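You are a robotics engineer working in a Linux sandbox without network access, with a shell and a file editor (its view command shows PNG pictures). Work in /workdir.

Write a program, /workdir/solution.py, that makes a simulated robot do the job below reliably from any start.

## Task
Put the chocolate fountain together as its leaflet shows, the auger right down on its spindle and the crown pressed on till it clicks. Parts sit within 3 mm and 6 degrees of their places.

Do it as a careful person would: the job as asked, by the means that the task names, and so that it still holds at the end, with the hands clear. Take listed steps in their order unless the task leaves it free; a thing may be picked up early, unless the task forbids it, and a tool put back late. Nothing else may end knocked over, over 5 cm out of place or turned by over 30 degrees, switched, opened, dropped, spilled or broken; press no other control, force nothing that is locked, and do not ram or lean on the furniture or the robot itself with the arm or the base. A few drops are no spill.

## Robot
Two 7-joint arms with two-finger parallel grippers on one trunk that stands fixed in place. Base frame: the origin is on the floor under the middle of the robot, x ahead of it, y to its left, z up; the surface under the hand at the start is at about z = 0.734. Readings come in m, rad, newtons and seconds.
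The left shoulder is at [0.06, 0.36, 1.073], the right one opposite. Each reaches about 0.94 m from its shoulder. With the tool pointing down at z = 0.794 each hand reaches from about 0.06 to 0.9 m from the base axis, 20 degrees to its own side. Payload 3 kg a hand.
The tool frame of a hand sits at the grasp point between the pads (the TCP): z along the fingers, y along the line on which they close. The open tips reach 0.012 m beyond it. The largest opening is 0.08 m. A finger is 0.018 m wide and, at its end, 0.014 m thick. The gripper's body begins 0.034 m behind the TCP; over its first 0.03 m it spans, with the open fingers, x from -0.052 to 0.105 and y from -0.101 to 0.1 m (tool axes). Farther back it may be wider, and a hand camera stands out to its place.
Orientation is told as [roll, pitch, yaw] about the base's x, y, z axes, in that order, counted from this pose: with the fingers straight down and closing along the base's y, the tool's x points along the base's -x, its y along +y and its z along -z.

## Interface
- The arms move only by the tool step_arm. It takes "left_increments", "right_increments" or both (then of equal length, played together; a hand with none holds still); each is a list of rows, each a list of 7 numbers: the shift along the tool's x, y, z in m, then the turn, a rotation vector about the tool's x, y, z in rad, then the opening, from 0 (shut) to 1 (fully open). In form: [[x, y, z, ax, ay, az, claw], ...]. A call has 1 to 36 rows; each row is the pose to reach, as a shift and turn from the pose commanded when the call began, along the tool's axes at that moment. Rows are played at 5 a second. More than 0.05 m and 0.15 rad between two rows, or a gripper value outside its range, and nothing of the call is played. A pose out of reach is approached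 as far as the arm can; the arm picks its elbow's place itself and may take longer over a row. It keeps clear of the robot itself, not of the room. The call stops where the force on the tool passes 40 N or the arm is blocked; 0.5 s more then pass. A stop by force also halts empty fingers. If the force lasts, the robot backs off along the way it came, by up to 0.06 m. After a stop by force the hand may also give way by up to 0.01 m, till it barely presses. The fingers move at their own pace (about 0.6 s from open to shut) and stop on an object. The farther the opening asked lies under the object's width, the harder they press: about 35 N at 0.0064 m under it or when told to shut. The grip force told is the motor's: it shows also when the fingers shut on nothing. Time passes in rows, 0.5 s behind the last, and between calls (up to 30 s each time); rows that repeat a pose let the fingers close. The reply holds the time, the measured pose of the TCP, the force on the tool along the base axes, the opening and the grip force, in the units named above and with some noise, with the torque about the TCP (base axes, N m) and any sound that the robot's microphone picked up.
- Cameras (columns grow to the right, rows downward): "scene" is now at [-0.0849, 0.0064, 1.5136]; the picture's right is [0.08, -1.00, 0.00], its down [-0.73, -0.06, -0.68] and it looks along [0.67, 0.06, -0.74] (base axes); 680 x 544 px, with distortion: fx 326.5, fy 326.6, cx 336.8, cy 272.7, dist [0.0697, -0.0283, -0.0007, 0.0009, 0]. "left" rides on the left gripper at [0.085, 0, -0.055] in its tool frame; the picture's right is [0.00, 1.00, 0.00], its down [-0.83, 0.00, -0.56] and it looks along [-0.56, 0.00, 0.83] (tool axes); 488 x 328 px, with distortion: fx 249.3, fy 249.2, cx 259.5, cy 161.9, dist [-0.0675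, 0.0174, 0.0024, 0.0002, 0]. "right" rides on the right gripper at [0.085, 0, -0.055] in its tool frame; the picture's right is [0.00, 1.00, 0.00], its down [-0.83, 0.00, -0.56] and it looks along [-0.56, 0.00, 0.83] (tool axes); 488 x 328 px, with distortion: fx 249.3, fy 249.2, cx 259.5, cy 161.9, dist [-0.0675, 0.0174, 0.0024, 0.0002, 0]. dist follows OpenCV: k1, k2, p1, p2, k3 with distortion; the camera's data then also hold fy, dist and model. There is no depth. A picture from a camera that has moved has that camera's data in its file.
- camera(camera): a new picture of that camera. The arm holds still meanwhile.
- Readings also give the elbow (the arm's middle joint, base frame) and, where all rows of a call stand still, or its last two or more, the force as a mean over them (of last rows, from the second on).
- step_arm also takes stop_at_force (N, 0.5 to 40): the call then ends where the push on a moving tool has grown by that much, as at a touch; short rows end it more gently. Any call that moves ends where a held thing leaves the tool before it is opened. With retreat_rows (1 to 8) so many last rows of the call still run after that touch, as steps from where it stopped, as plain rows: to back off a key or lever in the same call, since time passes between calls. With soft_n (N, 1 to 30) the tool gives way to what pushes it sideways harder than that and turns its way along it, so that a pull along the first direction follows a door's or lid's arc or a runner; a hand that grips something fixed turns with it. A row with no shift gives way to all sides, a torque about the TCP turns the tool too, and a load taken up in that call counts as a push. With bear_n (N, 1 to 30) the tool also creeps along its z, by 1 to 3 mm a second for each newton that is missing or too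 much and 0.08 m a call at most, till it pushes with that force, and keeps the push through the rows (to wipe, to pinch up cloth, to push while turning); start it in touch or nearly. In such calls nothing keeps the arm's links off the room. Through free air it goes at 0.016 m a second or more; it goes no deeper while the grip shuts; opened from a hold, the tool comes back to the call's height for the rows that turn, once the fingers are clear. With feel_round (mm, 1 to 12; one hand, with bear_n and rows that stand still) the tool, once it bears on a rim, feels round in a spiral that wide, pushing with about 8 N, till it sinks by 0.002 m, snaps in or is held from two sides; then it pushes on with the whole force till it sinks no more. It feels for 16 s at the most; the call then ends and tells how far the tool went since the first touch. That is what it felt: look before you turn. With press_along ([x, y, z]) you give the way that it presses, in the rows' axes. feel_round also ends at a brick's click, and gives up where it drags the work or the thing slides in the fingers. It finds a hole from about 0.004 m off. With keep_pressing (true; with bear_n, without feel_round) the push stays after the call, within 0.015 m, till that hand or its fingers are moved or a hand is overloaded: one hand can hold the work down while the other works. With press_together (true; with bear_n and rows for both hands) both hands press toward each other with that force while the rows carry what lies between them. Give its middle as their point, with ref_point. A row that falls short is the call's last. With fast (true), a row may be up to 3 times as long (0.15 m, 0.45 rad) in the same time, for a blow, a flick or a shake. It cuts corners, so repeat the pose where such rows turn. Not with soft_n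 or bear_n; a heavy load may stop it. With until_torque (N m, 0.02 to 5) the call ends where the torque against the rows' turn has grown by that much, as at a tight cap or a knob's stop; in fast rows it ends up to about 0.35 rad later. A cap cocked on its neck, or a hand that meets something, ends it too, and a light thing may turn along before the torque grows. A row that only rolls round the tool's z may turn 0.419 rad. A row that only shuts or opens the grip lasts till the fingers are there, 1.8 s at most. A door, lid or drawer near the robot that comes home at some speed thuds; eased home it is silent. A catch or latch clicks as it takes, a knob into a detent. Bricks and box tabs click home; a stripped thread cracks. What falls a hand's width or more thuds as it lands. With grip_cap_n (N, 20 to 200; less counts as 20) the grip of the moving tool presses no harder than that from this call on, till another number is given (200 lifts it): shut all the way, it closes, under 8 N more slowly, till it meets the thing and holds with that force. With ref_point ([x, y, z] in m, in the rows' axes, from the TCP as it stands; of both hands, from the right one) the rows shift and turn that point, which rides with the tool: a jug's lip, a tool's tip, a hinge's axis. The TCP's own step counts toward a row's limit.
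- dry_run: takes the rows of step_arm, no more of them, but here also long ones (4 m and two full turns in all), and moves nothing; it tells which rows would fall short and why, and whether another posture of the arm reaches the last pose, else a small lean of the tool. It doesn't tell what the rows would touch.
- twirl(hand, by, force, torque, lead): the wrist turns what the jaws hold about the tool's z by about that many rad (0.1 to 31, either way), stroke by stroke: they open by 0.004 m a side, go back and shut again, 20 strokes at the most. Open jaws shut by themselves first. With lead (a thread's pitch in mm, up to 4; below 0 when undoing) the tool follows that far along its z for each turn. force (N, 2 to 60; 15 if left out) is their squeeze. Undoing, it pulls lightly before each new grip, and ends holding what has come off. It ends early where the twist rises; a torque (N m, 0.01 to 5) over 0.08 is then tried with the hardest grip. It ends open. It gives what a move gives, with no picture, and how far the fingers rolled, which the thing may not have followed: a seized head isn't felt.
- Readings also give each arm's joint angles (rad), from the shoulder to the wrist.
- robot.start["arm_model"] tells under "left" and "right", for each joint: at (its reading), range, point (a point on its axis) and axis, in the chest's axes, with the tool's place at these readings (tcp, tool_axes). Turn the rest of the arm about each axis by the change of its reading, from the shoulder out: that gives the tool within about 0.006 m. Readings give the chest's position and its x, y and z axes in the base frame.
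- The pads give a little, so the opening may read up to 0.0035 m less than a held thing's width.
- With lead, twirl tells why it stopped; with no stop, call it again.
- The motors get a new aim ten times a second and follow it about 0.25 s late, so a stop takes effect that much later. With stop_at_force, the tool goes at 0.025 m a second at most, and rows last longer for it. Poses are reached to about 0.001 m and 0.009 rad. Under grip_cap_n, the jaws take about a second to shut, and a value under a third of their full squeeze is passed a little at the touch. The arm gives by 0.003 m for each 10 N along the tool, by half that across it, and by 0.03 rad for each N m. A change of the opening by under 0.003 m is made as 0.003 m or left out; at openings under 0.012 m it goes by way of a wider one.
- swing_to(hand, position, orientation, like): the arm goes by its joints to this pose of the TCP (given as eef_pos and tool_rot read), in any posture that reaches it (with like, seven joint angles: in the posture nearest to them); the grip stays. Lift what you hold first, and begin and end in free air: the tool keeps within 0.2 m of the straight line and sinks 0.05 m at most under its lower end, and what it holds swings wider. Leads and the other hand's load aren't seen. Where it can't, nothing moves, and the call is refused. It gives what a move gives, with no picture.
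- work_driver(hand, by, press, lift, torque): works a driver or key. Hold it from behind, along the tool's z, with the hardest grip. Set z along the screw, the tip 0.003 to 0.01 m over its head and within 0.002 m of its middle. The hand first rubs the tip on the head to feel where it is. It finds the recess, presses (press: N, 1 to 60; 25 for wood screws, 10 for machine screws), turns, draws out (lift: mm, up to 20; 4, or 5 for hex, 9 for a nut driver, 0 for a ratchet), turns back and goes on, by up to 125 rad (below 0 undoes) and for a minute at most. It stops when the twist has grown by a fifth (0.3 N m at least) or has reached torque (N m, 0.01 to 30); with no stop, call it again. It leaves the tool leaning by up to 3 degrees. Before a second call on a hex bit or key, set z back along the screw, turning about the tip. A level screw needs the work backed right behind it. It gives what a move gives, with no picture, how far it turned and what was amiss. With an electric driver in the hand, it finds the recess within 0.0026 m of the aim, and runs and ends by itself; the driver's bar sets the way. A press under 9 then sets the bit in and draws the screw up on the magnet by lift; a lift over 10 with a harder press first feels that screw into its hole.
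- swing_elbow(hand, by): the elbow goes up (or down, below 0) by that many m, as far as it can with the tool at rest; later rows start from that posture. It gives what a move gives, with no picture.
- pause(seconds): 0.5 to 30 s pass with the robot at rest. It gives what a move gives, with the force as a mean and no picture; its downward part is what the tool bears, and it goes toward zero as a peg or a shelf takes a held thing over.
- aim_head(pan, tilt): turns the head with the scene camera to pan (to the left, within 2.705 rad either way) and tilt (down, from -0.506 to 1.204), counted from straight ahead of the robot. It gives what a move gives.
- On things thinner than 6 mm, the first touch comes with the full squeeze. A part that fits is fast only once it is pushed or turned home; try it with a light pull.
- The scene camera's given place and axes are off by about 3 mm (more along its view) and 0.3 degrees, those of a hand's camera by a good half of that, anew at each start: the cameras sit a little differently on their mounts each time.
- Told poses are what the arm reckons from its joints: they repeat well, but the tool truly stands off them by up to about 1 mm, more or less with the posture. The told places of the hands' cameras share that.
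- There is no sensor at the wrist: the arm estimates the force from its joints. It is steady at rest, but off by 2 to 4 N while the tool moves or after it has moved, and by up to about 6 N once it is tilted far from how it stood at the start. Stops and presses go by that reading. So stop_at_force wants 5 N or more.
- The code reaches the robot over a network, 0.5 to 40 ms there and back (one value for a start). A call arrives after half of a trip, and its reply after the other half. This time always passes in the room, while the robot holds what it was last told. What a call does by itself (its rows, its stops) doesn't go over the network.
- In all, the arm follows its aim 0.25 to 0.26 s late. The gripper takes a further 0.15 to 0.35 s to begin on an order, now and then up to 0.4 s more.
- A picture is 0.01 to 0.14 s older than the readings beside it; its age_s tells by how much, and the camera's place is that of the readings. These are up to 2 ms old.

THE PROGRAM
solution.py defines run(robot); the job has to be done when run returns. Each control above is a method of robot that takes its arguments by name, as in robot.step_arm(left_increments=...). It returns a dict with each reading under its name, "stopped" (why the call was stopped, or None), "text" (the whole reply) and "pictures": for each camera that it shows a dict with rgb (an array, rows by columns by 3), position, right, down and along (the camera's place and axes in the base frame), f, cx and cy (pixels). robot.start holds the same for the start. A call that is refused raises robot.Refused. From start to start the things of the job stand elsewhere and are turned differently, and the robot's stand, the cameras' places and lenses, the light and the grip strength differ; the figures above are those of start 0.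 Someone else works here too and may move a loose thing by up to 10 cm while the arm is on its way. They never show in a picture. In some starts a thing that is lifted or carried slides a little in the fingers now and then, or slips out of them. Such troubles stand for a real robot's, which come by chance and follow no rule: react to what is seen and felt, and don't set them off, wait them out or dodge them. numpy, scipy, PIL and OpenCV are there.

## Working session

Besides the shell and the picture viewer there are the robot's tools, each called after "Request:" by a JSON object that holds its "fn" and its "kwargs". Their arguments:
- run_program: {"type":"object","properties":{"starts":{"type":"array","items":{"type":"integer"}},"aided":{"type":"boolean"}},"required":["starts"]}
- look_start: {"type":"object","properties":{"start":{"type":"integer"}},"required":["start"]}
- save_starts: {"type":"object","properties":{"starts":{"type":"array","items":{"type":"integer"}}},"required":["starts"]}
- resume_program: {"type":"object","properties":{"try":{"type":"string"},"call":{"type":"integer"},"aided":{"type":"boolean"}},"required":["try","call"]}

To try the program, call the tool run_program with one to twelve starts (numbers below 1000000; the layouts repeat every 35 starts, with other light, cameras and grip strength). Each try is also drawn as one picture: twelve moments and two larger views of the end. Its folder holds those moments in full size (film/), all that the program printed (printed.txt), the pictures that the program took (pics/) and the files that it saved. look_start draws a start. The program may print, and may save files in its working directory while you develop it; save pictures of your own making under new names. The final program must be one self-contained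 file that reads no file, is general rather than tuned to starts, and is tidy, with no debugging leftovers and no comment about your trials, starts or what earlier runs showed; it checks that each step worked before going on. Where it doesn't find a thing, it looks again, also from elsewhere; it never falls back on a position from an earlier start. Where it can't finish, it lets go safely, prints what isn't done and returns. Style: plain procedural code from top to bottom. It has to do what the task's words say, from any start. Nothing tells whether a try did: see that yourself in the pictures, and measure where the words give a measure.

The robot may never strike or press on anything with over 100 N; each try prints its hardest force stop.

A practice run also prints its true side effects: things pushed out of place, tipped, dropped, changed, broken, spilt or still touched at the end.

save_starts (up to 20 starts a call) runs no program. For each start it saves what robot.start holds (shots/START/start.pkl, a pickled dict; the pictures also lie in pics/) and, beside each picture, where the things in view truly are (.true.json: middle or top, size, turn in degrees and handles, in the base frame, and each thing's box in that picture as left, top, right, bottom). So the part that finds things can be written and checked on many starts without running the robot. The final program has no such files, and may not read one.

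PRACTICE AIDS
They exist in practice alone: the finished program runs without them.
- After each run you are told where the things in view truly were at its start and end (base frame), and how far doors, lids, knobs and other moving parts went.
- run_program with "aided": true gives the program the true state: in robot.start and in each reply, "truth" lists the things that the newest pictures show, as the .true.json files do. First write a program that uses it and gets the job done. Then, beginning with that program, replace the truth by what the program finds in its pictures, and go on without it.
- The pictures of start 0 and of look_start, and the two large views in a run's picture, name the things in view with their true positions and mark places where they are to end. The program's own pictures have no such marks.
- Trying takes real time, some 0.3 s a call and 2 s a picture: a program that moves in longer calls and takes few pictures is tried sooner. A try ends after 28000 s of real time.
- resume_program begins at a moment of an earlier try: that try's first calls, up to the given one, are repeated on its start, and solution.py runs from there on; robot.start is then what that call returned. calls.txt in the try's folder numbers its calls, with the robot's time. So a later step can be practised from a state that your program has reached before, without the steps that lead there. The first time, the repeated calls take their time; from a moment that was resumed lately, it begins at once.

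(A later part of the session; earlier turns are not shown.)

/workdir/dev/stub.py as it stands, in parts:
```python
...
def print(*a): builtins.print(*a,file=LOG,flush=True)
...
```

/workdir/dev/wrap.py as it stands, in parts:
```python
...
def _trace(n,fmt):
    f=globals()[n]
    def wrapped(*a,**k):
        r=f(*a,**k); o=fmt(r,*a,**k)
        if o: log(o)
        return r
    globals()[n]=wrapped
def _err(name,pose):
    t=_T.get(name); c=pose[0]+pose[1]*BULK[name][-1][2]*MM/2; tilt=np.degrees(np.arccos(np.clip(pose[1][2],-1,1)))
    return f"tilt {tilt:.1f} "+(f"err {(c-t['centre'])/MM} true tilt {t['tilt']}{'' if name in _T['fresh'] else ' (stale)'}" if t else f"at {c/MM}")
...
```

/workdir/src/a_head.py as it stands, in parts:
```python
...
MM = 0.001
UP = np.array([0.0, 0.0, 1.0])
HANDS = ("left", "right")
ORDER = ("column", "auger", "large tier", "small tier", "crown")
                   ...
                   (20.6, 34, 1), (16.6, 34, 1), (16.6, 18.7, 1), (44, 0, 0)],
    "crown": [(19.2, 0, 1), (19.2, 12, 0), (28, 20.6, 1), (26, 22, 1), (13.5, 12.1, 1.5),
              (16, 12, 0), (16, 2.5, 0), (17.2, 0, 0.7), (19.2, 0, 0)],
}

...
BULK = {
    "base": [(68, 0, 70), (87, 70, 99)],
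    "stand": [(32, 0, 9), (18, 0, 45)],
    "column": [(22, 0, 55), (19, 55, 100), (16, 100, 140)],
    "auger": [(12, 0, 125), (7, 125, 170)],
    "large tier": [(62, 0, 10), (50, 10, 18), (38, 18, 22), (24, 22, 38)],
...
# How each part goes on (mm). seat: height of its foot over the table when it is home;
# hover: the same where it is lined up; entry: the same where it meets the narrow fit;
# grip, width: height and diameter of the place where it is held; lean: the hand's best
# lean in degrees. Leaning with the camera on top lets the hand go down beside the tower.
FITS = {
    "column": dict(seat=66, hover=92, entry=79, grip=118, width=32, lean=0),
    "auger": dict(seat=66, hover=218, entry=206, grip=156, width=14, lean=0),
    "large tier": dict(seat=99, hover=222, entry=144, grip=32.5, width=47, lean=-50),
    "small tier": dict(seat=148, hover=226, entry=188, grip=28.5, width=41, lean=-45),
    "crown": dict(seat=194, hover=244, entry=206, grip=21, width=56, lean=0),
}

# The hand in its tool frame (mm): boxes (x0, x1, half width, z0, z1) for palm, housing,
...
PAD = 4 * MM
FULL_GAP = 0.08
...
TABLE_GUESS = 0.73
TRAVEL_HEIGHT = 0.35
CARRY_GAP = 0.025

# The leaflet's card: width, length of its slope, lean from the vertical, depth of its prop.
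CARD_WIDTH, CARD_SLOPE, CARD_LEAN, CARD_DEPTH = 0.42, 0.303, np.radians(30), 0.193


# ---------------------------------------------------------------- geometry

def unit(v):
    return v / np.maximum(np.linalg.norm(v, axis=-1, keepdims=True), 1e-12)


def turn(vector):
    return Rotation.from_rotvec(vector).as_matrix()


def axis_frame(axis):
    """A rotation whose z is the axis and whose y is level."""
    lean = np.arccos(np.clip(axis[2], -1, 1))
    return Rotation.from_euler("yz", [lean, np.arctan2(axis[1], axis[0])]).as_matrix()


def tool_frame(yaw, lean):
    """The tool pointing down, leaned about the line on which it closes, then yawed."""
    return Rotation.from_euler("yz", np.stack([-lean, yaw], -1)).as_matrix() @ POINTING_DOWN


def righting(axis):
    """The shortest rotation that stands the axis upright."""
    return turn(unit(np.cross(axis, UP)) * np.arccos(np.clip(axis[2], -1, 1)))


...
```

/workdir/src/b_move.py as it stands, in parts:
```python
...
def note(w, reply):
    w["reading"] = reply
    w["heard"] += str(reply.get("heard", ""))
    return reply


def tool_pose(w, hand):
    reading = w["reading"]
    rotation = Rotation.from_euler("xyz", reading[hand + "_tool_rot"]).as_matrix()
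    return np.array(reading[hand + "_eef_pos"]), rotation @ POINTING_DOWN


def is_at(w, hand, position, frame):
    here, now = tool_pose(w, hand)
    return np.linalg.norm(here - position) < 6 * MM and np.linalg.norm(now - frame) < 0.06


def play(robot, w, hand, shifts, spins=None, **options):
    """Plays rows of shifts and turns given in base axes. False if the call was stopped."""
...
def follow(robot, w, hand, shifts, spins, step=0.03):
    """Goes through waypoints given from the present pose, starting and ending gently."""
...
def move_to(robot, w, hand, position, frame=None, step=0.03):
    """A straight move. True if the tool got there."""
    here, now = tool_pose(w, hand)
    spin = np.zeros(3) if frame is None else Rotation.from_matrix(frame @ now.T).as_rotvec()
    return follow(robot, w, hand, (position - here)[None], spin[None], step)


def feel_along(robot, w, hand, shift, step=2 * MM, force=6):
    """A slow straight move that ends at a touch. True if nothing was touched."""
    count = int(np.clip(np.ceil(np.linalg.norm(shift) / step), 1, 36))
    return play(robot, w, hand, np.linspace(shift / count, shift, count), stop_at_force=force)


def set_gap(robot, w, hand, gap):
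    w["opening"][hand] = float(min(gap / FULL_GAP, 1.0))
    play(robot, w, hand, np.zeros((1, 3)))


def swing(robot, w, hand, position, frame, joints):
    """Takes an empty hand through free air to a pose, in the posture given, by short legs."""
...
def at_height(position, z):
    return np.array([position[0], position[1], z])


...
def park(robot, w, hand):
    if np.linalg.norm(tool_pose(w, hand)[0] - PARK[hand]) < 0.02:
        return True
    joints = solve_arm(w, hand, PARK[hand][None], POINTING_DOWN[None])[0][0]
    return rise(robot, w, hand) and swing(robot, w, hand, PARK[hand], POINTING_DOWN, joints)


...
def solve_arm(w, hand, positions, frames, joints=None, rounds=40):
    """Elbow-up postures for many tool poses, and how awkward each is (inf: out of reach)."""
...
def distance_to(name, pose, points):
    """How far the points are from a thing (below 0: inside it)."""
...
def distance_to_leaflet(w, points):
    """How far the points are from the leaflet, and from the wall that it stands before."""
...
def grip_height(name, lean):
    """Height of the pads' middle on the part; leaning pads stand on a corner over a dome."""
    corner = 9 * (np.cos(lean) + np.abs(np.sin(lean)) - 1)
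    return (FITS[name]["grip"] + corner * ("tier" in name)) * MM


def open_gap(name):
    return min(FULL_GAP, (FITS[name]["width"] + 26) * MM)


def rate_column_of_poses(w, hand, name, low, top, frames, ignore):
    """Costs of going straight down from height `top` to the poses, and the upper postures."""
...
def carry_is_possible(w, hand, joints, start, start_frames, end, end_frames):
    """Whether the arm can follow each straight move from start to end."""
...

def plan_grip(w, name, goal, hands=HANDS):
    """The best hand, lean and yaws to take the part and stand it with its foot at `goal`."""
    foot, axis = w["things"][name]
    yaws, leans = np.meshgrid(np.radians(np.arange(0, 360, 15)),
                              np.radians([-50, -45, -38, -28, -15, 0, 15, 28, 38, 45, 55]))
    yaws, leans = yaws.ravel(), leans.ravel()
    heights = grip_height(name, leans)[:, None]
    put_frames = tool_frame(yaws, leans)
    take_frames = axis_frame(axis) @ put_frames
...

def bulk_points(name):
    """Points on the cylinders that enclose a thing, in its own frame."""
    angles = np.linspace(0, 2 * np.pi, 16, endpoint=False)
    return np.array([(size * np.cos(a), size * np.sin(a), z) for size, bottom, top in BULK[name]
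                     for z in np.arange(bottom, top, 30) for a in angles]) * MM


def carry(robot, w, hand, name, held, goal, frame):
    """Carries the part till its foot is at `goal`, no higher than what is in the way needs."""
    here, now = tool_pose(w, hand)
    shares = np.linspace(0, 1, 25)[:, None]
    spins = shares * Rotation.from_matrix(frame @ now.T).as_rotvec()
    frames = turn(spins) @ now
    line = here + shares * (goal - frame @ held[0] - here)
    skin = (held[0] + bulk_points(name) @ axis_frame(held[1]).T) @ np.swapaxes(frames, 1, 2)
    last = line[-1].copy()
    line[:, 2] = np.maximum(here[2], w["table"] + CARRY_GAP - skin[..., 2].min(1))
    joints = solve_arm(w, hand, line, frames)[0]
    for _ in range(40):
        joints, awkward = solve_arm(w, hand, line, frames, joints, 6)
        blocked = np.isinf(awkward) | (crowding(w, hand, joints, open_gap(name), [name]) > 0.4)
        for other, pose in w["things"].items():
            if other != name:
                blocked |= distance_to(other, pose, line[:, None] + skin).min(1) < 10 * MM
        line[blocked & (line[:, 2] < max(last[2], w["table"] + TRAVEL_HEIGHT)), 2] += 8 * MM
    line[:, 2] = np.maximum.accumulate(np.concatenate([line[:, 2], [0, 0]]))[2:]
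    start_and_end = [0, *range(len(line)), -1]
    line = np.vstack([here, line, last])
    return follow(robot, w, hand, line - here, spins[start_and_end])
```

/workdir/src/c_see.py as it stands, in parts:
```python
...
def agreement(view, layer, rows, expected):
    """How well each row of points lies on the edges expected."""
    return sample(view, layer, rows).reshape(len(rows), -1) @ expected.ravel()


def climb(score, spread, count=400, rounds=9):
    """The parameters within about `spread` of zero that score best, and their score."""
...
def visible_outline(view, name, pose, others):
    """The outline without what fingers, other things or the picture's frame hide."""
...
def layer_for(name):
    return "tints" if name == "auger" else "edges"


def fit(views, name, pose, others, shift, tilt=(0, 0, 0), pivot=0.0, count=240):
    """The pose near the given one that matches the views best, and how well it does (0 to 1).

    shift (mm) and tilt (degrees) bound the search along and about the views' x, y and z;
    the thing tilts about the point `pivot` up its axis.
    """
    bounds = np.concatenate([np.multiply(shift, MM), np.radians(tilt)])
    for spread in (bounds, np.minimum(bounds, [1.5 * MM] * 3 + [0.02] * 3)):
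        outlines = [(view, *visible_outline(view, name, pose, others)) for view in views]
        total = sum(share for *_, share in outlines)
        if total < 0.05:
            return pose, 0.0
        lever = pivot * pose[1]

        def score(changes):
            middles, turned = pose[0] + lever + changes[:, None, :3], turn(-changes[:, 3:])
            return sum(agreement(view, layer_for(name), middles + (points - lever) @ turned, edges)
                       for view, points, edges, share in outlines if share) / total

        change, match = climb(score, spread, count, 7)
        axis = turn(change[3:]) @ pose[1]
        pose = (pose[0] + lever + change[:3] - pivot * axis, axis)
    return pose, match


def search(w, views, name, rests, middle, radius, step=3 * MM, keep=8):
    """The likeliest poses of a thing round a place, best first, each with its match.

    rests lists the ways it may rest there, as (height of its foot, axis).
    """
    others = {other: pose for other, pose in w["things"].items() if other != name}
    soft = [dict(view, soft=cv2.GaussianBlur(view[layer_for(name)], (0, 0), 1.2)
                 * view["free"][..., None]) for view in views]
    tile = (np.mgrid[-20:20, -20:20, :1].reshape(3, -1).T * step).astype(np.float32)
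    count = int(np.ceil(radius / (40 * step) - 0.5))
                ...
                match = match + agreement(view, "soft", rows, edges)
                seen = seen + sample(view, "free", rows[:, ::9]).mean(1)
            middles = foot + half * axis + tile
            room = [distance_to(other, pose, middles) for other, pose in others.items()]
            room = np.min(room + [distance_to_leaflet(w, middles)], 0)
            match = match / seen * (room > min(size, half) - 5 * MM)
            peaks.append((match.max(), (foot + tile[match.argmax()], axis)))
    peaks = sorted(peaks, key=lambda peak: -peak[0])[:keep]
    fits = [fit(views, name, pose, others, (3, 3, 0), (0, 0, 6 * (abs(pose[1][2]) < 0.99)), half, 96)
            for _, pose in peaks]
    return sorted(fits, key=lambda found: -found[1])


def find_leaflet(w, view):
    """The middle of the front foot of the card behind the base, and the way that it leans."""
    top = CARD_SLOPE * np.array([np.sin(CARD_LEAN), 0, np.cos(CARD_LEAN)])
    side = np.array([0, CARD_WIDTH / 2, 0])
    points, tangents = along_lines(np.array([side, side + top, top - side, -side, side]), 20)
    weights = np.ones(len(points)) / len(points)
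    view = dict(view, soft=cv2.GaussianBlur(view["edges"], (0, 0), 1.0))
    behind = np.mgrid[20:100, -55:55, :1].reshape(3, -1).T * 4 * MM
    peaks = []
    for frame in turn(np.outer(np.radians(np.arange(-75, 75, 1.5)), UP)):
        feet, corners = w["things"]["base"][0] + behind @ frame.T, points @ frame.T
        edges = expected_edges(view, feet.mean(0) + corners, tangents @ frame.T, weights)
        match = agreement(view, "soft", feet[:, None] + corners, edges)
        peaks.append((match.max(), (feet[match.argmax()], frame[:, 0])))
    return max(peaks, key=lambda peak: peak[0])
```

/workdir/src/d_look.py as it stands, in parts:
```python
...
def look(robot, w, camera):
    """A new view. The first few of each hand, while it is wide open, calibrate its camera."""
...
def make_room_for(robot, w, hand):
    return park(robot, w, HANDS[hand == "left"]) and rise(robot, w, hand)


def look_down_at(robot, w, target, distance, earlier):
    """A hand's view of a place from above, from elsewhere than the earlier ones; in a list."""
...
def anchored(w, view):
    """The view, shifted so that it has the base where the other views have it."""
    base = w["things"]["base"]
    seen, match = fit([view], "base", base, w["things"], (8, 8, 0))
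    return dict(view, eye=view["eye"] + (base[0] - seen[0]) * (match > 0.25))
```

```bash
cd /workdir && python3 - <<'EOF'
import re
def sub(f,a,b):
    s=open(f).read(); assert s.count(a)==1,(f,a,s.count(a)); open(f,'w').write(s.replace(a,b))
A='src/a_head.py'; B='src/b_move.py'; C='src/c_see.py'
sub(A,'''    "crown": [(19.2, 0, 1), (19.2, 12, 0), (28, 20.6, 1), (26, 22, 1), (13.5, 12.1, 1.5),
              (16, 12, 0), (16, 2.5, 0), (17.2, 0, 0.7), (19.2, 0, 0)],
''','''    "crown": [(20.1, 0, 1), (20.1, 12.5, 0), (28.1, 20.8, 1), (26, 22, 1), (13.6, 12.1, 1.5),
              (16, 12, 0), (16, 2.5, 0), (17.2, 0, 0.7), (20.1, 0, 0)],
    "column's neck": [(16, 125, 0), (15.8, 139.3, 1), (13.2, 140, 0.3), (13.2, 125, 0)],
''')
sub(A,'''# grip, width: height and diameter of the place where it is held; lean: the hand's best
# lean in degrees. Leaning with the camera on top lets the hand go down beside the tower.
FITS = {
    "column": dict(seat=66, hover=92, entry=79, grip=118, width=32, lean=0),
    "auger": dict(seat=66, hover=218, entry=206, grip=156, width=14, lean=0),
    "large tier": dict(seat=99, hover=222, entry=144, grip=32.5, width=47, lean=-50),
    "small tier": dict(seat=148, hover=226, entry=188, grip=28.5, width=41, lean=-45),
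    "crown": dict(seat=194, hover=244, entry=206, grip=21, width=56, lean=0),
}
''','''# grip, width: height and diameter of the place where it is held; leans: the hand's leans in
# degrees, best first. Leaning with the camera on top lets the hand go down beside the tower.
UPRIGHT_LEANS = (0, -15, 15, -28)
ANY_LEAN = (0, -15, 15, -28, 28, -45, 45, 55)
FITS = {
    "column": dict(seat=66, entry=79, hover=92, over=122, grip=118, width=32, leans=UPRIGHT_LEANS),
    "auger": dict(seat=66, entry=206, hover=218, over=230, grip=156, width=14, leans=UPRIGHT_LEANS),
    "large tier": dict(seat=99, entry=144, hover=222, over=256, grip=32.5, width=47, leans=(-50,)),
    "small tier": dict(seat=148, entry=188, hover=226, over=256, grip=28.5, width=41,
                       leans=(-45, -50, -38)),
    "crown": dict(seat=194, entry=206, hover=244, over=256, grip=21, width=56, leans=UPRIGHT_LEANS),
}
STAND_FLOOR = 8 * MM

# How a fallen part rests: the tilt of its axis in degrees and the height of its foot in mm.
FALLEN = {
    "column": [(90, 22)],
    "auger": [(90, 12)],
    "large tier": [(137, 44), (180, 38)],
    "small tier": [(127, 37), (180, 34)],
    "crown": [(69, 18.8), (180, 22)],
}

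# Where a part is tried next when it catches on a rim (mm; across and along the jaws).
NUDGES = [(0, 0), (1.2, 0), (-1.2, 0), (0, 1.2), (0, -1.2), (2.4, 0), (-2.4, 0)]
''')
sub(A,'''# hover: the same where it is lined up; entry: the same where it meets the narrow fit;''','''# entry, hover, over: the same where it meets the narrow fit, is lined up, and is brought in;''')
sub(A,'CARRY_GAP = 0.025\n','''CARRY_GAP = 0.025
LOWEST_GRIP = 0.018
WORK_AREA = np.array([0.65, 0.05, 0.0])
ATTEMPTS = 8

# The least match of an outline that counts as seeing the thing, from afar and from close by.
SEEN_FAR, SEEN_CLOSE = 0.26, 0.33
''')
s=open(B).read()
a=s.index('def plan_grip'); b=s.index('def bulk_points')
s=s[:a]+'''def grip_pose(w, name, pose, lean, frame):
    """The tool's pose on a part, from the frame that it would have if the part stood upright."""
    frame = axis_frame(pose[1]) @ frame
    position = pose[0] + np.multiply.outer(grip_height(name, lean), pose[1]) - PAD * frame[..., 2]
    position[..., 2] = np.maximum(position[..., 2], w["table"] + LOWEST_GRIP)
    return position, frame


def on_tower(w, foot):
    return np.linalg.norm((foot - w["things"]["base"][0])[:2]) < 0.012


def in_the_way_anyhow(w, name, foot):
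    """What the hand is meant to come close to when it holds the part at this place."""
    return [name] + [part for part in ORDER if part in w["things"]
                     and on_tower(w, foot) and on_tower(w, w["things"][part][0])]


def plan_grip(w, name, goal, leans):
    """The best hand, lean and yaws to take the part and stand it with its foot at `goal`."""
    pose = w["things"][name]
    yaws, leans = (grid.ravel() for grid in np.radians(np.meshgrid(np.arange(0, 360, 15), leans)))
    takes, take_frames = grip_pose(w, name, pose, leans, tool_frame(yaws, leans))
    puts, frames = grip_pose(w, name, (goal, UP), leans, tool_frame(yaws, leans))
    travel = w["table"] + TRAVEL_HEIGHT
    top = max(travel, w["table"] + (FITS[name]["over"] + FITS[name]["grip"] + 10) * MM)
    best = None
    for hand in HANDS:
        take_joints, take_cost = rate_column_of_poses(w, hand, name, takes, travel, take_frames,
                                                      in_the_way_anyhow(w, name, pose[0]))
        put_joints, put_cost = rate_column_of_poses(w, hand, name, puts, top, frames,
                                                    in_the_way_anyhow(w, name, goal))
        for posture in w["failed postures"]:
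            take_cost += 2 * (np.abs(take_joints - posture).max(1) < 0.6)
        cost = (take_cost + 2.5 * np.abs(leans - leans[0]))[:, None] + put_cost
        cost += 0.1 * np.abs(take_joints[:, None] - put_joints).sum(2)
        cost[leans[:, None] != leans] = np.inf
        i, j = np.unravel_index(np.argsort(cost, axis=None)[:40], cost.shape)
        fine = np.isfinite(cost[i, j]) & carry_is_possible(
            w, hand, take_joints[i], takes[i] * [1, 1, 0] + travel * UP, take_frames[i],
            puts[j] * [1, 1, 0] + top * UP, frames[j])
        i, j = i[np.argmax(fine)], j[np.argmax(fine)]
        if fine.any() and (best is None or cost[i, j] < best["cost"]):
            best = dict(cost=cost[i, j], hand=hand, lean=leans[i], joints=take_joints[i],
                        take=frames[i], put=frames[j], goal=goal)
    return best


def seat_of(w, name):
    return w["things"]["base"][0] + FITS[name]["seat"] * MM * UP


def plan_fitting(w, name):
    """A plan to put the part on the fountain, if it stands upright where a hand can take it."""
    if w["things"][name][1][2] < 0.99:
        return None
    return plan_grip(w, name, seat_of(w, name), FITS[name]["leans"])


def imagined(w, poses):
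    return dict(w, things={**w["things"], **poses})


def when_due(w, name):
    """The scene as it will be when the parts before this one are on."""
    return imagined(w, {part: (seat_of(w, part), UP) for part in ORDER[:ORDER.index(name)]})


def plan_setting_aside(w, name):
    """A plan to stand the part on a free spot from which it can be put on when it is due.

    Only spots between places where things have stood are known to be on the table.
    """
    places = np.array(w["table places"])
    spots = np.random.default_rng(0).dirichlet([0.4] * len(places), 2000) @ places
    spots[:, 2] = w["table"]
    middles = spots + 0.06 * UP
    room = [distance_to(other, pose, middles) for other, pose in w["things"].items()
            if other != name] + [distance_to(other, pose, spots) for other, pose
                                 in w["things"].items() if other != name]
    room = np.min(room + [distance_to_leaflet(w, spots)], 0) - BULK[name][0][0] * MM
    for _ in range(8):
        spot = spots[room.argmax()]
        if room.max() < 0.012:
            break
        if plan_fitting(imagined(when_due(w, name), {name: (spot, UP)}), name):
            plan = plan_grip(w, name, spot, ANY_LEAN)
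            if plan:
                return plan
        room[np.linalg.norm(spots - spot, axis=1) < 0.06] = 0
    return None


'''+s[b:]
s=s.replace('def carry(robot, w, hand, name, held, goal, frame):','def carry(robot, w, hand, name, goal, frame):')
s=s.replace('''    here, now = tool_pose(w, hand)
    shares = np.linspace(0, 1, 25)''','''    (here, now), held = tool_pose(w, hand), w["held"]
    shares = np.linspace(0, 1, 25)''')
s=s.replace('line[:, None] + skin).min(1) < 10 * MM','line[:, None] + skin).min(1) < 18 * MM')
s=s.replace('return follow(robot, w, hand, line - here, spins[start_and_end])','return follow(robot, w, hand, line - here, spins[start_and_end], 0.02)')
open(B,'w').write(s)
s=open(C).read()
a=s.index('def fit('); b=s.index('def search(')
s=s[:a]+'''def fit(views, name, pose, others, shift, tilt=(0, 0, 0), pivot=0.0, axes=np.eye(3), count=240):
    """The pose near the given one that matches the views best, and how well it does (0 to 1).

    shift (mm) and tilt (degrees) bound the search along and about the three axes; the thing
    tilts about the point `pivot` up its own axis.
    """
    bounds = np.concatenate([np.multiply(shift, MM), np.radians(tilt)])
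    for spread in (bounds, np.minimum(bounds, [1.5 * MM] * 3 + [0.02] * 3)):
        outlines = [(view, *visible_outline(view, name, pose, others)) for view in views]
        total = sum(share for *_, share in outlines)
        if total < 0.05:
            return pose, 0.0
        lever = pivot * pose[1]

        def score(changes):
            middles = pose[0] + lever + changes[:, None, :3] @ axes
            turned = turn(-changes[:, 3:] @ axes)
            match = sum(agreement(view, layer_for(name), middles + (points - lever) @ turned, edges)
                        for view, points, edges, share in outlines if share)
            return match / total - 0.015 * ((changes / (bounds + 1e-9)) ** 2).sum(1)

        change, match = climb(score, spread, count, 7)
        axis = turn(change[3:] @ axes) @ pose[1]
        pose = (pose[0] + lever + change[:3] @ axes - pivot * axis, axis)
    return pose, match


def best_of(found):
    return max(found, key=lambda pose_and_match: pose_and_match[1])


'''+s[b:]
s=s.replace('''    """The likeliest poses of a thing round a place, best first, each with its match.''','''    """The likeliest pose of a thing round a place, and its match.''')
s=s.replace('''    fits = [fit(views, name, pose, others, (3, 3, 0), (0, 0, 6 * (abs(pose[1][2]) < 0.99)), half, 96)
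            for _, pose in peaks]
    return sorted(fits, key=lambda found: -found[1])
''','''    return best_of(fit(views, name, pose, others, (3, 3, 0), (0, 0, 6), half, count=96)
                   for _, pose in peaks)
''')
s=s.replace('''        peaks.append((match.max(), (feet[match.argmax()], frame[:, 0])))
    return max(peaks, key=lambda peak: peak[0])''','''        peaks.append(((feet[match.argmax()], frame[:, 0]), match.max()))
    return best_of(peaks)[0]''')
open(C,'w').write(s)
EOF
cat >> src/d_look.py <<'EOF'


def find_base(robot, w):
    """Looks for the base with the head, turning it aside if need be. Gives the view."""
    pan, tilt = w["reading"]["head pan, tilt"]
    for aside in (0, 0.3, -0.3, 0.7, -0.7):
        if aside:
            note(w, robot.aim_head(pan=pan + aside, tilt=tilt))
        view = look(robot, w, "scene")
        rests = [(w["table"] + dz * MM, UP) for dz in (-10, 0, 10)]
        pose, match = search(w, [view], "base", rests, WORK_AREA, 0.45, 4 * MM)
        if match > SEEN_FAR:
            w["things"]["base"] = pose
            return view
    return None


def fit_on_tower(w, views, name):
    """The best match for the part anywhere between its seat and the rim that it may catch on."""
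    foot = w["things"]["base" if name == "column" else "column"][0]
    heights = np.arange(FITS[name]["seat"], min(FITS[name]["entry"], FITS[name]["seat"] + 45) + 4, 6)
    return best_of(fit(views, name, (at_height(foot, w["table"] + height * MM), UP), w["things"],
                       (2, 2, 4), count=96) for height in heights)


def find(w, views, name, middle, radius):
    """The best match for a part: standing, in its stand, on the fountain or fallen over."""
    found = [search(w, views, name, [(w["table"], UP)], middle, radius)]
    if name == "auger":
        stand, match = search(w, views, "stand", [(w["table"], UP)], middle, radius)
        if match > SEEN_FAR:
            w["things"]["stand"] = stand
            found.append(fit(views, name, (stand[0] + STAND_FLOOR * UP, UP), w["things"], (3, 3, 0)))
    if name == ORDER[len(w["done"])]:
        found.append(fit_on_tower(w, views, name))
    if best_of(found)[1] < SEEN_CLOSE:
        rests = [(w["table"] + height * MM, -tool_frame(yaw, np.radians(tilt))[:, 2])
                 for tilt, height in FALLEN[name]
                 for yaw in np.radians(np.arange(0, 360, 10 if tilt < 180 else 360))]
        found.append(search(w, views, name, rests, middle, radius))
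    return best_of(found)


def locate(robot, w, name):
    """Looks for a part where it was last, then all round the base. True if it was found."""
    base = w["things"]["base"][0]
    last = at_height(w["things"].pop(name, (base, UP))[0], w["table"])
    side = 0.2 * np.cross(UP, w["leaflet"][1])
    for targets, middle, radius in (([last] * 2, last, 0.2),
                                    ([base + side] * 2, base + side, 0.28),
                                    ([base - side] * 2, base - side, 0.28)):
        views = []
        for target in targets:
            views += look_down_at(robot, w, target, 0.42, views)
        if views:
            pose, match = find(w, views, name, middle, radius)
            if match > SEEN_FAR:
                w["things"][name] = pose
                return True
    return False


def survey(robot, w):
    """Finds the base, the table's height, the leaflet and the parts. False without a base."""
    for hand in HANDS:
        park(robot, w, hand)
    scene = find_base(robot, w)
    if scene is None:
        return False
    base = w["things"]["base"]
    w["leaflet"] = find_leaflet(w, scene)
    views = [scene]
    for aside in (0.19, 0, -0.19):
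        views += look_down_at(robot, w, base[0] + aside * np.cross(UP, w["leaflet"][1]), 0.5, views)
    rests = [(w["table"] + dz * MM, UP) for dz in range(-24, 25, 4)]
    base = search(w, views[-3:], "base", rests, base[0], 0.03, 2 * MM)[0]
    base = w["things"]["base"] = fit(views[-3:], "base", base, {}, (2, 2, 5))[0]
    w["table"] = base[0][2]
    views = [anchored(w, view) for view in views]
    w["leaflet"] = find_leaflet(w, views[0])
    for name in ("large tier", "small tier", "column", "stand", "crown"):
        pose, match = search(w, views, name, [(w["table"], UP)], base[0], 0.42)
        if match > SEEN_FAR:
            w["things"][name] = pose
            if name == "stand":
                w["things"]["auger"] = (pose[0] + STAND_FLOOR * UP, UP)
    for name in ORDER:
        if name not in w["things"]:
            locate(robot, w, name)
    w["table places"] = [foot for foot, _ in w["things"].values()] + [w["leaflet"][0]]
    return True
EOF
cat > src/e_task.py <<'EOF'


# ---------------------------------------------------------------- handling a part

def holds(w, hand, name):
    gap = w["reading"][hand + "_finger_gap"]
    return w["opening"][hand] == 0 and abs(gap - FITS[name]["width"] * MM) < 4.5 * MM


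def held_pose(w, hand):
    position, frame = tool_pose(w, hand)
    return position + frame @ w["held"][0], frame @ w["held"][1]


def held_height(w, hand):
    """The height of the held part's foot over the table, in mm."""
    return (held_pose(w, hand)[0][2] - w["table"]) / MM


def jaw_axes(w, hand):
    """Rows: the level directions across and along the line on which the jaws close, and up."""
    along = unit(tool_pose(w, hand)[1][:, 1] * [1, 1, 0])
    return np.array([np.cross(along, UP), along, UP])


def correct_table(w, name):
    """Takes the table's height from a part that stands on it and was seen from close by."""
    foot, axis = w["things"][name]
    change = foot[2] - STAND_FLOOR * (name == "auger") - w["table"]
    if axis[2] > 0.99 and abs(change) < 5 * MM:
        w["table"] += change
        for other, pose in w["things"].items():
            w["things"][other] = (pose[0] + change * UP * (other != name), pose[1])


def reach_for(robot, w, name, plan):
    """Brings the open fingers round the part, checking on the way that it is still there."""
    hand, half = plan["hand"], BULK[name][-1][2] * MM / 2
    place, frame = grip_pose(w, name, w["things"][name], plan["lean"], plan["take"])
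    high = at_height(place, w["table"] + TRAVEL_HEIGHT)
    if not (make_room_for(robot, w, hand) and swing(robot, w, hand, high, frame, plan["joints"])
            and move_to(robot, w, hand, place + 0.06 * UP)):
        w["failed postures"].append(plan["joints"])
        return False
    views = []
    for shift in ((7, 7, 5), (3, 3, 3)):
        views.append(look(robot, w, hand))
        pose, match = fit(views[-1:], name, w["things"][name], w["things"], shift, (0, 0, 4), half)
        if match < SEEN_CLOSE:
            return False
        w["things"][name] = fit(views, name, pose, w["things"], (2, 2, 2), (0, 0, 2), half)[0]
        place, frame = grip_pose(w, name, w["things"][name], plan["lean"], plan["take"])
        here, now = tool_pose(w, hand)
        w["opening"][hand] = open_gap(name) / FULL_GAP
        move_to(robot, w, hand, at_height(place, here[2]), frame if pose[1][2] < 0.99 else None)
        if not feel_along(robot, w, hand, place - tool_pose(w, hand)[0], 5 * MM, 8):
            w["failed postures"].append(plan["joints"])
            return False
    return True


def take(robot, w, name, plan):
    """Grips the part as planned and notes how it sits in the hand. True if it is held."""
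    hand = plan["hand"]
    if not reach_for(robot, w, name, plan):
        return False
    correct_table(w, name)
    (position, frame), (foot, axis) = tool_pose(w, hand), w["things"][name]
    w["held"] = ((foot - position) @ frame * [1, 0, 1], unit(axis @ frame * [1, 0, 1]))
    set_gap(robot, w, hand, 0)
    return holds(w, hand, name)


def let_go(robot, w, hand, name):
    """Opens the fingers and draws them up from the part."""
    if w["opening"][hand] == 0:
        w["things"][name] = held_pose(w, hand)
        set_gap(robot, w, hand, open_gap(name))
    move_to(robot, w, hand, tool_pose(w, hand)[0] + 0.05 * UP, step=0.015)
    set_gap(robot, w, hand, FULL_GAP)


def look_at_held(robot, w, hand, name):
    """Measures how the part sits in the fingers, where it may have slid. Gives the view."""
    view = look(robot, w, hand)
    before, pivot, axes = held_pose(w, hand), FITS[name]["grip"] * MM, jaw_axes(w, hand)
    pose, best = fit([view], name, before, w["things"], (1.5, 1, 0), (0.5, 1, 0), pivot, axes)
    for shift, tilt, enough in (((6, 1, 16), 8, 1), ((12, 1, 30), 35, SEEN_CLOSE)):
        if best < enough:
            slid, match = fit([view], name, before, w["things"], shift, (0.5, tilt, 0), pivot,
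                              axes, 640)
            if match > best + 0.04:
                pose, best = slid, match
    position, frame = view["tool"]
    w["held"] = ((pose[0] - position) @ frame, pose[1] @ frame)
    w["things"][name] = pose
    return view


def hold_at(robot, w, hand, foot):
    """Moves the held part's foot to a place nearby, and rights the part if it leans."""
    frame, axis = tool_pose(w, hand)[1], held_pose(w, hand)[1]
    if axis[2] < np.cos(np.radians(1.5)):
        frame = righting(axis) @ frame
    return move_to(robot, w, hand, foot - frame @ w["held"][0], frame, 0.01)


def lift_to(robot, w, hand, height):
    """Raises the held part straight up till its foot is at least this high (mm)."""
    missing = (height - held_height(w, hand)) * MM
    return missing < 2 * MM or move_to(robot, w, hand, tool_pose(w, hand)[0] + missing * UP, step=0.01)


def lower_to(robot, w, hand, height, step):
    """Lowers the held part till its foot is at this height (mm). False if it met something."""
    drop = (held_height(w, hand) - height) * MM
    return drop < 0.5 * MM or feel_along(robot, w, hand, -drop * UP, step * MM)


def set_down(robot, w, hand, name, foot, frame):
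    """Stands the held part at a place."""
    height = (foot[2] - w["table"]) / MM
    above = foot + (CARRY_GAP + 0.035 * (name == "auger")) * UP
    if carry(robot, w, hand, name, above, frame):
        for _ in range(2):
            look_at_held(robot, w, hand, name)
            hold_at(robot, w, hand, above)
    if holds(w, hand, name) and lower_to(robot, w, hand, height + 6, 5):
        lower_to(robot, w, hand, height - 3, 2)


def set_aside(robot, w, name):
    """Stands a part that has fallen over or is hard to get at on a better spot."""
    plan = plan_setting_aside(w, name)
    if plan:
        if take(robot, w, name, plan):
            set_down(robot, w, plan["hand"], name, plan["goal"], plan["put"])
        let_go(robot, w, plan["hand"], name)
    return plan is not None


# ---------------------------------------------------------------- putting a part on

def find_tower(w, view, name):
    """The foot of what the held part goes on to, as this view has it; None if it isn't there."""
    target = "base" if name == "column" else "column"
    others = {other: pose for other, pose in w["things"].items() if other != target}
    shape = "column's neck" if "tier" in name else target
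    pose, match = fit([view], shape, w["things"][target], others, (4, 4, 0))
    if match < 0.2:
        return None
    w["things"][target] = pose
    return pose[0]


def line_up(robot, w, hand, name, nudge):
    """Holds the part upright and just over its place, by sight. True if it is there."""
    fits = FITS[name]
    tower = w["things"]["base" if name == "column" else "column"][0]
    for _ in range(3):
        look_at_held(robot, w, hand, name)
        foot, axis = held_pose(w, hand)
        if axis[2] > np.cos(np.radians(3)) or not holds(w, hand, name):
            break
        hold_at(robot, w, hand, at_height(foot + fits["grip"] * MM * axis, w["table"] + fits["over"] * MM))
    hover = w["table"] + fits["hover"] * MM
    if not (lift_to(robot, w, hand, fits["hover"]) and hold_at(robot, w, hand, at_height(tower, hover))):
        return False
    w["things"][name] = held_pose(w, hand)
    view = look(robot, w, hand) if name == "auger" else look_at_held(robot, w, hand, name)
    tower = find_tower(w, view, name)
    if tower is None:
        return False
    shift = at_height(tower, hover) + np.multiply(nudge, MM) @ jaw_axes(w, hand)[:2] - held_pose(w, hand)[0]
    return move_to(robot, w, hand, tool_pose(w, hand)[0] + shift) and holds(w, hand, name)


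def slide_on(robot, w, hand, name):
    """Lowers the part, slowly where it meets a rim and its seat. True if it got past the rim."""
    entry, seat = FITS[name]["entry"], FITS[name]["seat"]
    last_stretch = seat + (13 if name == "auger" else 5)
    for height, step in ((entry + 4, 5), (entry - 5, 2), (last_stretch, 5), (seat - 2, 2)):
        if not lower_to(robot, w, hand, height, step):
            break
    if name == "column" and holds(w, hand, name):
        look_at_held(robot, w, hand, name)
    return holds(w, hand, name) and held_height(w, hand) < last_stretch + 1


def turn_till_it_drops(robot, w, hand):
    """Turns the auger by a sixth of a turn and back, bearing lightly, till it is on its spindle."""
    position, frame = tool_pose(w, hand)
    frames = turn(np.outer(np.arange(-4, 5) * 0.3, UP)) @ frame
    awkward = solve_arm(w, hand, position + PAD * (frame - frames)[:, :, 2], frames,
                        np.tile(w["reading"][hand + "_joint angles"], (9, 1)))[1]
    first = np.argmin([awkward[k:k + 5].sum() + 0.01 * abs(k - 2) for k in range(5)])
    for way in [-1] * (4 - first) + [1] * 4 + [-1] * 4:
        if held_height(w, hand) < FITS["auger"]["seat"] + 2 or not holds(w, hand, "auger"):
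            break
        play(robot, w, hand, np.zeros((8, 3)), np.outer(np.arange(1, 9) / 8 * 0.3 * way, UP), bear_n=4,
             press_along=(-UP @ tool_pose(w, hand)[1]).tolist(), ref_point=[0, 0, PAD])


def put_on(robot, w, name, plan):
    """Brings the held part to its seat; where that fails, back to where it was taken."""
    hand = plan["hand"]
    origin = w["things"][name][0], tool_pose(w, hand)[1]
    beside = 0.035 * plan["put"][:, 1] * (name == "auger")
    for nudge in NUDGES:
        over = w["things"]["base"][0] + FITS[name]["over"] * MM * UP + beside
        frame = plan["put"] if nudge == NUDGES[0] else tool_pose(w, hand)[1]
        if not (carry(robot, w, hand, name, over, frame) and line_up(robot, w, hand, name, nudge)):
            break
        if slide_on(robot, w, hand, name):
            if name == "auger":
                turn_till_it_drops(robot, w, hand)
            return True
        if not (holds(w, hand, name) and lift_to(robot, w, hand, FITS[name]["over"])):
            break
    if holds(w, hand, name):
        set_down(robot, w, hand, name, *origin)
    return False


def is_on(w, name):
    foot = w["things"][name][0]
    return on_tower(w, foot) and abs(foot[2] - seat_of(w, name)[2]) < 4 * MM


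def seen_on(robot, w, hand, name):
    """Whether the hand that has just let go sees the part down on its seat."""
    view = look(robot, w, hand)
    w["things"][name], match = fit_on_tower(w, [view], name)
    return match > SEEN_CLOSE and is_on(w, name)


def assemble(robot, w, name):
    """Gets a part on to the fountain, finding it anew whenever something goes amiss."""
    w["failed postures"] = []
    if name not in w["things"] and not locate(robot, w, name):
        return False
    for _ in range(ATTEMPTS):
        plan = plan_fitting(w, name)
        if plan:
            placed = take(robot, w, name, plan) and put_on(robot, w, name, plan)
            let_go(robot, w, plan["hand"], name)
            if placed and seen_on(robot, w, plan["hand"], name):
                return True
        elif not set_aside(robot, w, name):
            return False
        if not locate(robot, w, name):
            return False
        if is_on(w, name):
            return True
    return False


def press_crown(robot, w):
    """Presses on the crown's rim with both fingertips. True once it has clicked."""
    plan = plan_fitting(w, "crown")
    if "snap" in w["heard"] or plan is None:
        return "snap" in w["heard"]
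    hand, frame = plan["hand"], plan["take"]
    place = w["things"]["crown"][0] + 27 * MM * UP - 12 * MM * frame[:, 2]
    high = at_height(place, w["table"] + TRAVEL_HEIGHT)
    if make_room_for(robot, w, hand) and swing(robot, w, hand, high, frame, plan["joints"]):
        set_gap(robot, w, hand, 44 * MM)
        for force in (28, 38):
            if "snap" not in w["heard"] and move_to(robot, w, hand, place, step=0.015):
                feel_along(robot, w, hand, -24 * MM * UP, 1 * MM, force)
        let_go(robot, w, hand, "crown")
    return "snap" in w["heard"]


def run(robot):
    start = robot.start
    w = {"reading": start, "heard": "", "opening": dict.fromkeys(HANDS, 1.0),
         "arms": start["arm_model"], "chest": np.array(start["chest position"]),
         "pad views": {hand: [] for hand in HANDS}, "mount": dict.fromkeys(HANDS, np.zeros(3)),
         "table": TABLE_GUESS, "things": {}, "leaflet": None, "failed postures": [], "done": []}
    if survey(robot, w):
        for name in ORDER[1:]:
            for _ in range(3):
                if name in w["things"] and not plan_fitting(when_due(w, name), name) and set_aside(robot, w, name):
                    locate(robot, w, name)
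        for name in ORDER:
            if not assemble(robot, w, name):
                break
            w["done"].append(name)
    missing = [name for name in ORDER if name not in w["done"]]
    clicked = not missing and press_crown(robot, w)
    for hand in HANDS:
        park(robot, w, hand)
    if missing:
        print("Not done: these parts are not on the fountain:", ", ".join(missing))
    elif not clicked:
        print("Not done: the crown is on, but it has not clicked.")
    else:
        print("The fountain is put together.")
EOF
cat > dev/trace.py <<'EOF'
def _caller(): return [f.name for f in _tb.extract_stack() if f.name not in('wrapped','<lambda>','_caller','_ff','<genexpr>','best_of','<listcomp>')][-1]
def _ff(r,views,name,pose,others,shift,*a,**k):
    c=_caller()
    if c in('search','anchored','fit_on_tower'): return
    return f"    fit {c} {name} {shift} m {r[1]:.2f} d {(r[0][0]-pose[0])/MM} "+_err('column' if 'neck' in name else name,r[0])
_trace('fit',_ff)
_trace('search',lambda r,w,v,n,rests,*a,**k:f"    search {n} x{len(rests)} m {r[1]:.2f} "+_err(n,r[0]))
_trace('fit_on_tower',lambda r,w,v,n:f"    on_tower {n} m {r[1]:.2f} h {(r[0][0][2]-w['table'])/MM:.1f} "+_err(n,r[0]))
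def _pf(r,w,n):
    _T['part']=n
    return f"PLAN {_caller()} {n} "+(f"{r['hand']} lean {np.degrees(r['lean']):.0f} cost {r['cost']:.1f} {r['joints']}" if r else 'NONE')+f" t {w['reading']['time']}"
_trace('plan_fitting',_pf); _trace('plan_setting_aside',_pf)
for _n in('reach_for','take','put_on','locate','set_aside','assemble'): _trace(_n,lambda r,robot,w,n,*a,_n=_n:f"  {'' if r and _n not in('locate','set_aside') else '!'}{_n} {n} {r}"+(f" gap {w['reading'][a[0]['hand']+'_finger_gap']} table err {(w['table']-_T['base']['foot_top_z'][0])/MM if 'base' in _T else 0:.1f}" if _n=='take' else ''))
for _n in('carry','line_up','slide_on','seen_on'): _trace(_n,lambda r,robot,w,h,n,*a,_n=_n:f"  {'' if r else '!'}{_n} {n} {r} h {held_height(w,h):.1f} F {w['reading'][h+'_force']} gap {w['reading'][h+'_finger_gap']}")
_trace('turn_till_it_drops',lambda r,robot,w,h:f"  turned h {held_height(w,h):.1f}")
_trace('swing',lambda r,*a:None if r else '  !swing '+_caller())
_trace('press_crown',lambda r,robot,w:f"  {'' if r else '!'}press {r} t {w['reading']['time']}")
EOF
cat > dev/mk.sh <<'EOF'
#!/bin/sh
cd /workdir && cat src/*.py dev/wrap.py dev/trace.py "$@" > solution.py && python3 -m py_compile solution.py && wc -l solution.py
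EOF
chmod +x dev/mk.sh; dev/mk.sh
```

```text
1262 solution.py
```

Request:
{"fn": "run_program", "kwargs": {"starts": [0,1,4,8], "aided": true}}

```text
start 0: the program ran to its end; ended at 236 s after 155 calls; force stops 0; side effects: none; picture: runs/011_start0/film.png
truly, at the start (base frame, m): fountain base middle [0.591, 0.141, 0.783], turned -128.0 degrees; fountain column middle [0.736, 0.342, 0.804], turned 137.0 degrees; fountain auger middle [0.459, 0.063, 0.827], turned -132.0 degrees; large fountain tier middle [0.802, 0.232, 0.753], turned 70.0 degrees; small fountain tier middle [0.554, -0.062, 0.751], turned -9.0 degrees; fountain crown middle [0.419, -0.037, 0.745], turned -10.0 degrees; fountain leaflet middle [0.824, -0.095, 0.867], turned -121.0 degrees; auger stand middle [0.459, 0.063, 0.757], turned -132.0 degrees
truly, at the end (base frame, m): fountain base middle [0.591, 0.141, 0.783], turned -128.0 degrees; fountain column middle [0.591, 0.141, 0.87], turned 122.0 degrees; fountain auger middle [0.591, 0.141, 0.885], turned -118.0 degrees; large fountain tier middle [0.591, 0.141, 0.852], turned 0.0 degrees; small fountain tier middle [0.591, 0.141, 0.899], turned 41.0 degrees; fountain crown middle [0.591, 0.141, 0.939], turned 17.0 degrees
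The fountain is put together.

start 1: the program ran to its end; ended at 234 s after 145 calls; force stops 0; side effects: none; picture: runs/011_start1/film.png
truly, at the start (base frame, m): fountain base middle [0.663, 0.092, 0.769], turned -109.0 degrees; fountain column middle [0.597, 0.257, 0.79], turned -123.0 degrees; fountain auger middle [0.585, -0.064, 0.813], turned -117.0 degrees; large fountain tier middle [0.799, 0.329, 0.739], turned -174.0 degrees; small fountain tier middle [0.71, -0.101, 0.737], turned -3.0 degrees; fountain crown middle [0.487, -0.131, 0.731], turned 169.0 degrees; auger stand middle [0.585, -0.064, 0.743], turned -117.0 degrees
truly, at the end (base frame, m): fountain base middle [0.663, 0.092, 0.769], turned -109.0 degrees; fountain column middle [0.662, 0.092, 0.856], turned -137.0 degrees; fountain auger middle [0.663, 0.093, 0.871], turned -102.0 degrees; large fountain tier middle [0.663, 0.092, 0.838], turned 140.0 degrees; small fountain tier middle [0.663, 0.092, 0.885], turned -4.0 degrees; fountain crown middle [0.662, 0.092, 0.925], turned -161.0 degrees
The fountain is put together.

start 4: the program ran to its end; ended at 102 s after 47 calls; force stops 0; side effects: none; picture: runs/011_start4/film.png
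truly, at the start (base frame, m): fountain base middle [0.756, 0.153, 0.778], turned -129.0 degrees; fountain column middle [0.787, 0.386, 0.799], turned 69.0 degrees; fountain auger middle [0.579, 0.176, 0.822], turned -132.0 degrees; large fountain tier middle [0.902, 0.328, 0.748], turned 121.0 degrees; small fountain tier middle [0.655, -0.061, 0.746], turned 115.0 degrees; fountain crown middle [0.509, 0.051, 0.74], turned -68.0 degrees; auger stand middle [0.579, 0.176, 0.752], turned -132.0 degrees
truly, at the end (base frame, m): fountain base middle [0.756, 0.153, 0.778], turned -129.0 degrees; fountain column middle [0.725, 0.099, 0.842], turned -28.0 degrees; fountain auger middle [0.579, 0.176, 0.822], turned -132.0 degrees; large fountain tier middle [0.902, 0.328, 0.748], turned 121.0 degrees; small fountain tier middle [0.655, -0.061, 0.746], turned 115.0 degrees; fountain crown middle [0.509, 0.051, 0.74], turned -68.0 degrees
Not done: these parts are not on the fountain: column, auger, large tier, small tier, crown

start 8: the program ran to its end; ended at 255 s after 161 calls; force stops 0; side effects: none; picture: runs/011_start8/film.png
truly, at the start (base frame, m): fountain base middle [0.651, -0.008, 0.771], turned -132.0 degrees; fountain column middle [0.387, 0.053, 0.792], turned -56.0 degrees; fountain auger middle [0.432, -0.039, 0.815], turned -150.0 degrees; large fountain tier middle [0.767, 0.187, 0.741], turned 56.0 degrees; small fountain tier middle [0.516, -0.173, 0.739], turned 3.0 degrees; fountain crown middle [0.382, -0.125, 0.733], turned 163.0 degrees; fountain leaflet middle [0.798, -0.176, 0.855], turned -135.0 degrees; auger stand middle [0.432, -0.039, 0.745], turned -150.0 degrees
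truly, at the end (base frame, m): fountain base middle [0.651, -0.008, 0.771], turned -132.0 degrees; fountain column middle [0.652, -0.008, 0.858], turned -72.0 degrees; fountain auger middle [0.651, -0.008, 0.873], turned -135.0 degrees; large fountain tier middle [0.652, -0.008, 0.84], turned 26.0 degrees; small fountain tier middle [0.652, -0.009, 0.887], turned 18.0 degrees; fountain crown middle [0.652, -0.008, 0.927], turned -165.0 degrees
The fountain is put together.
```

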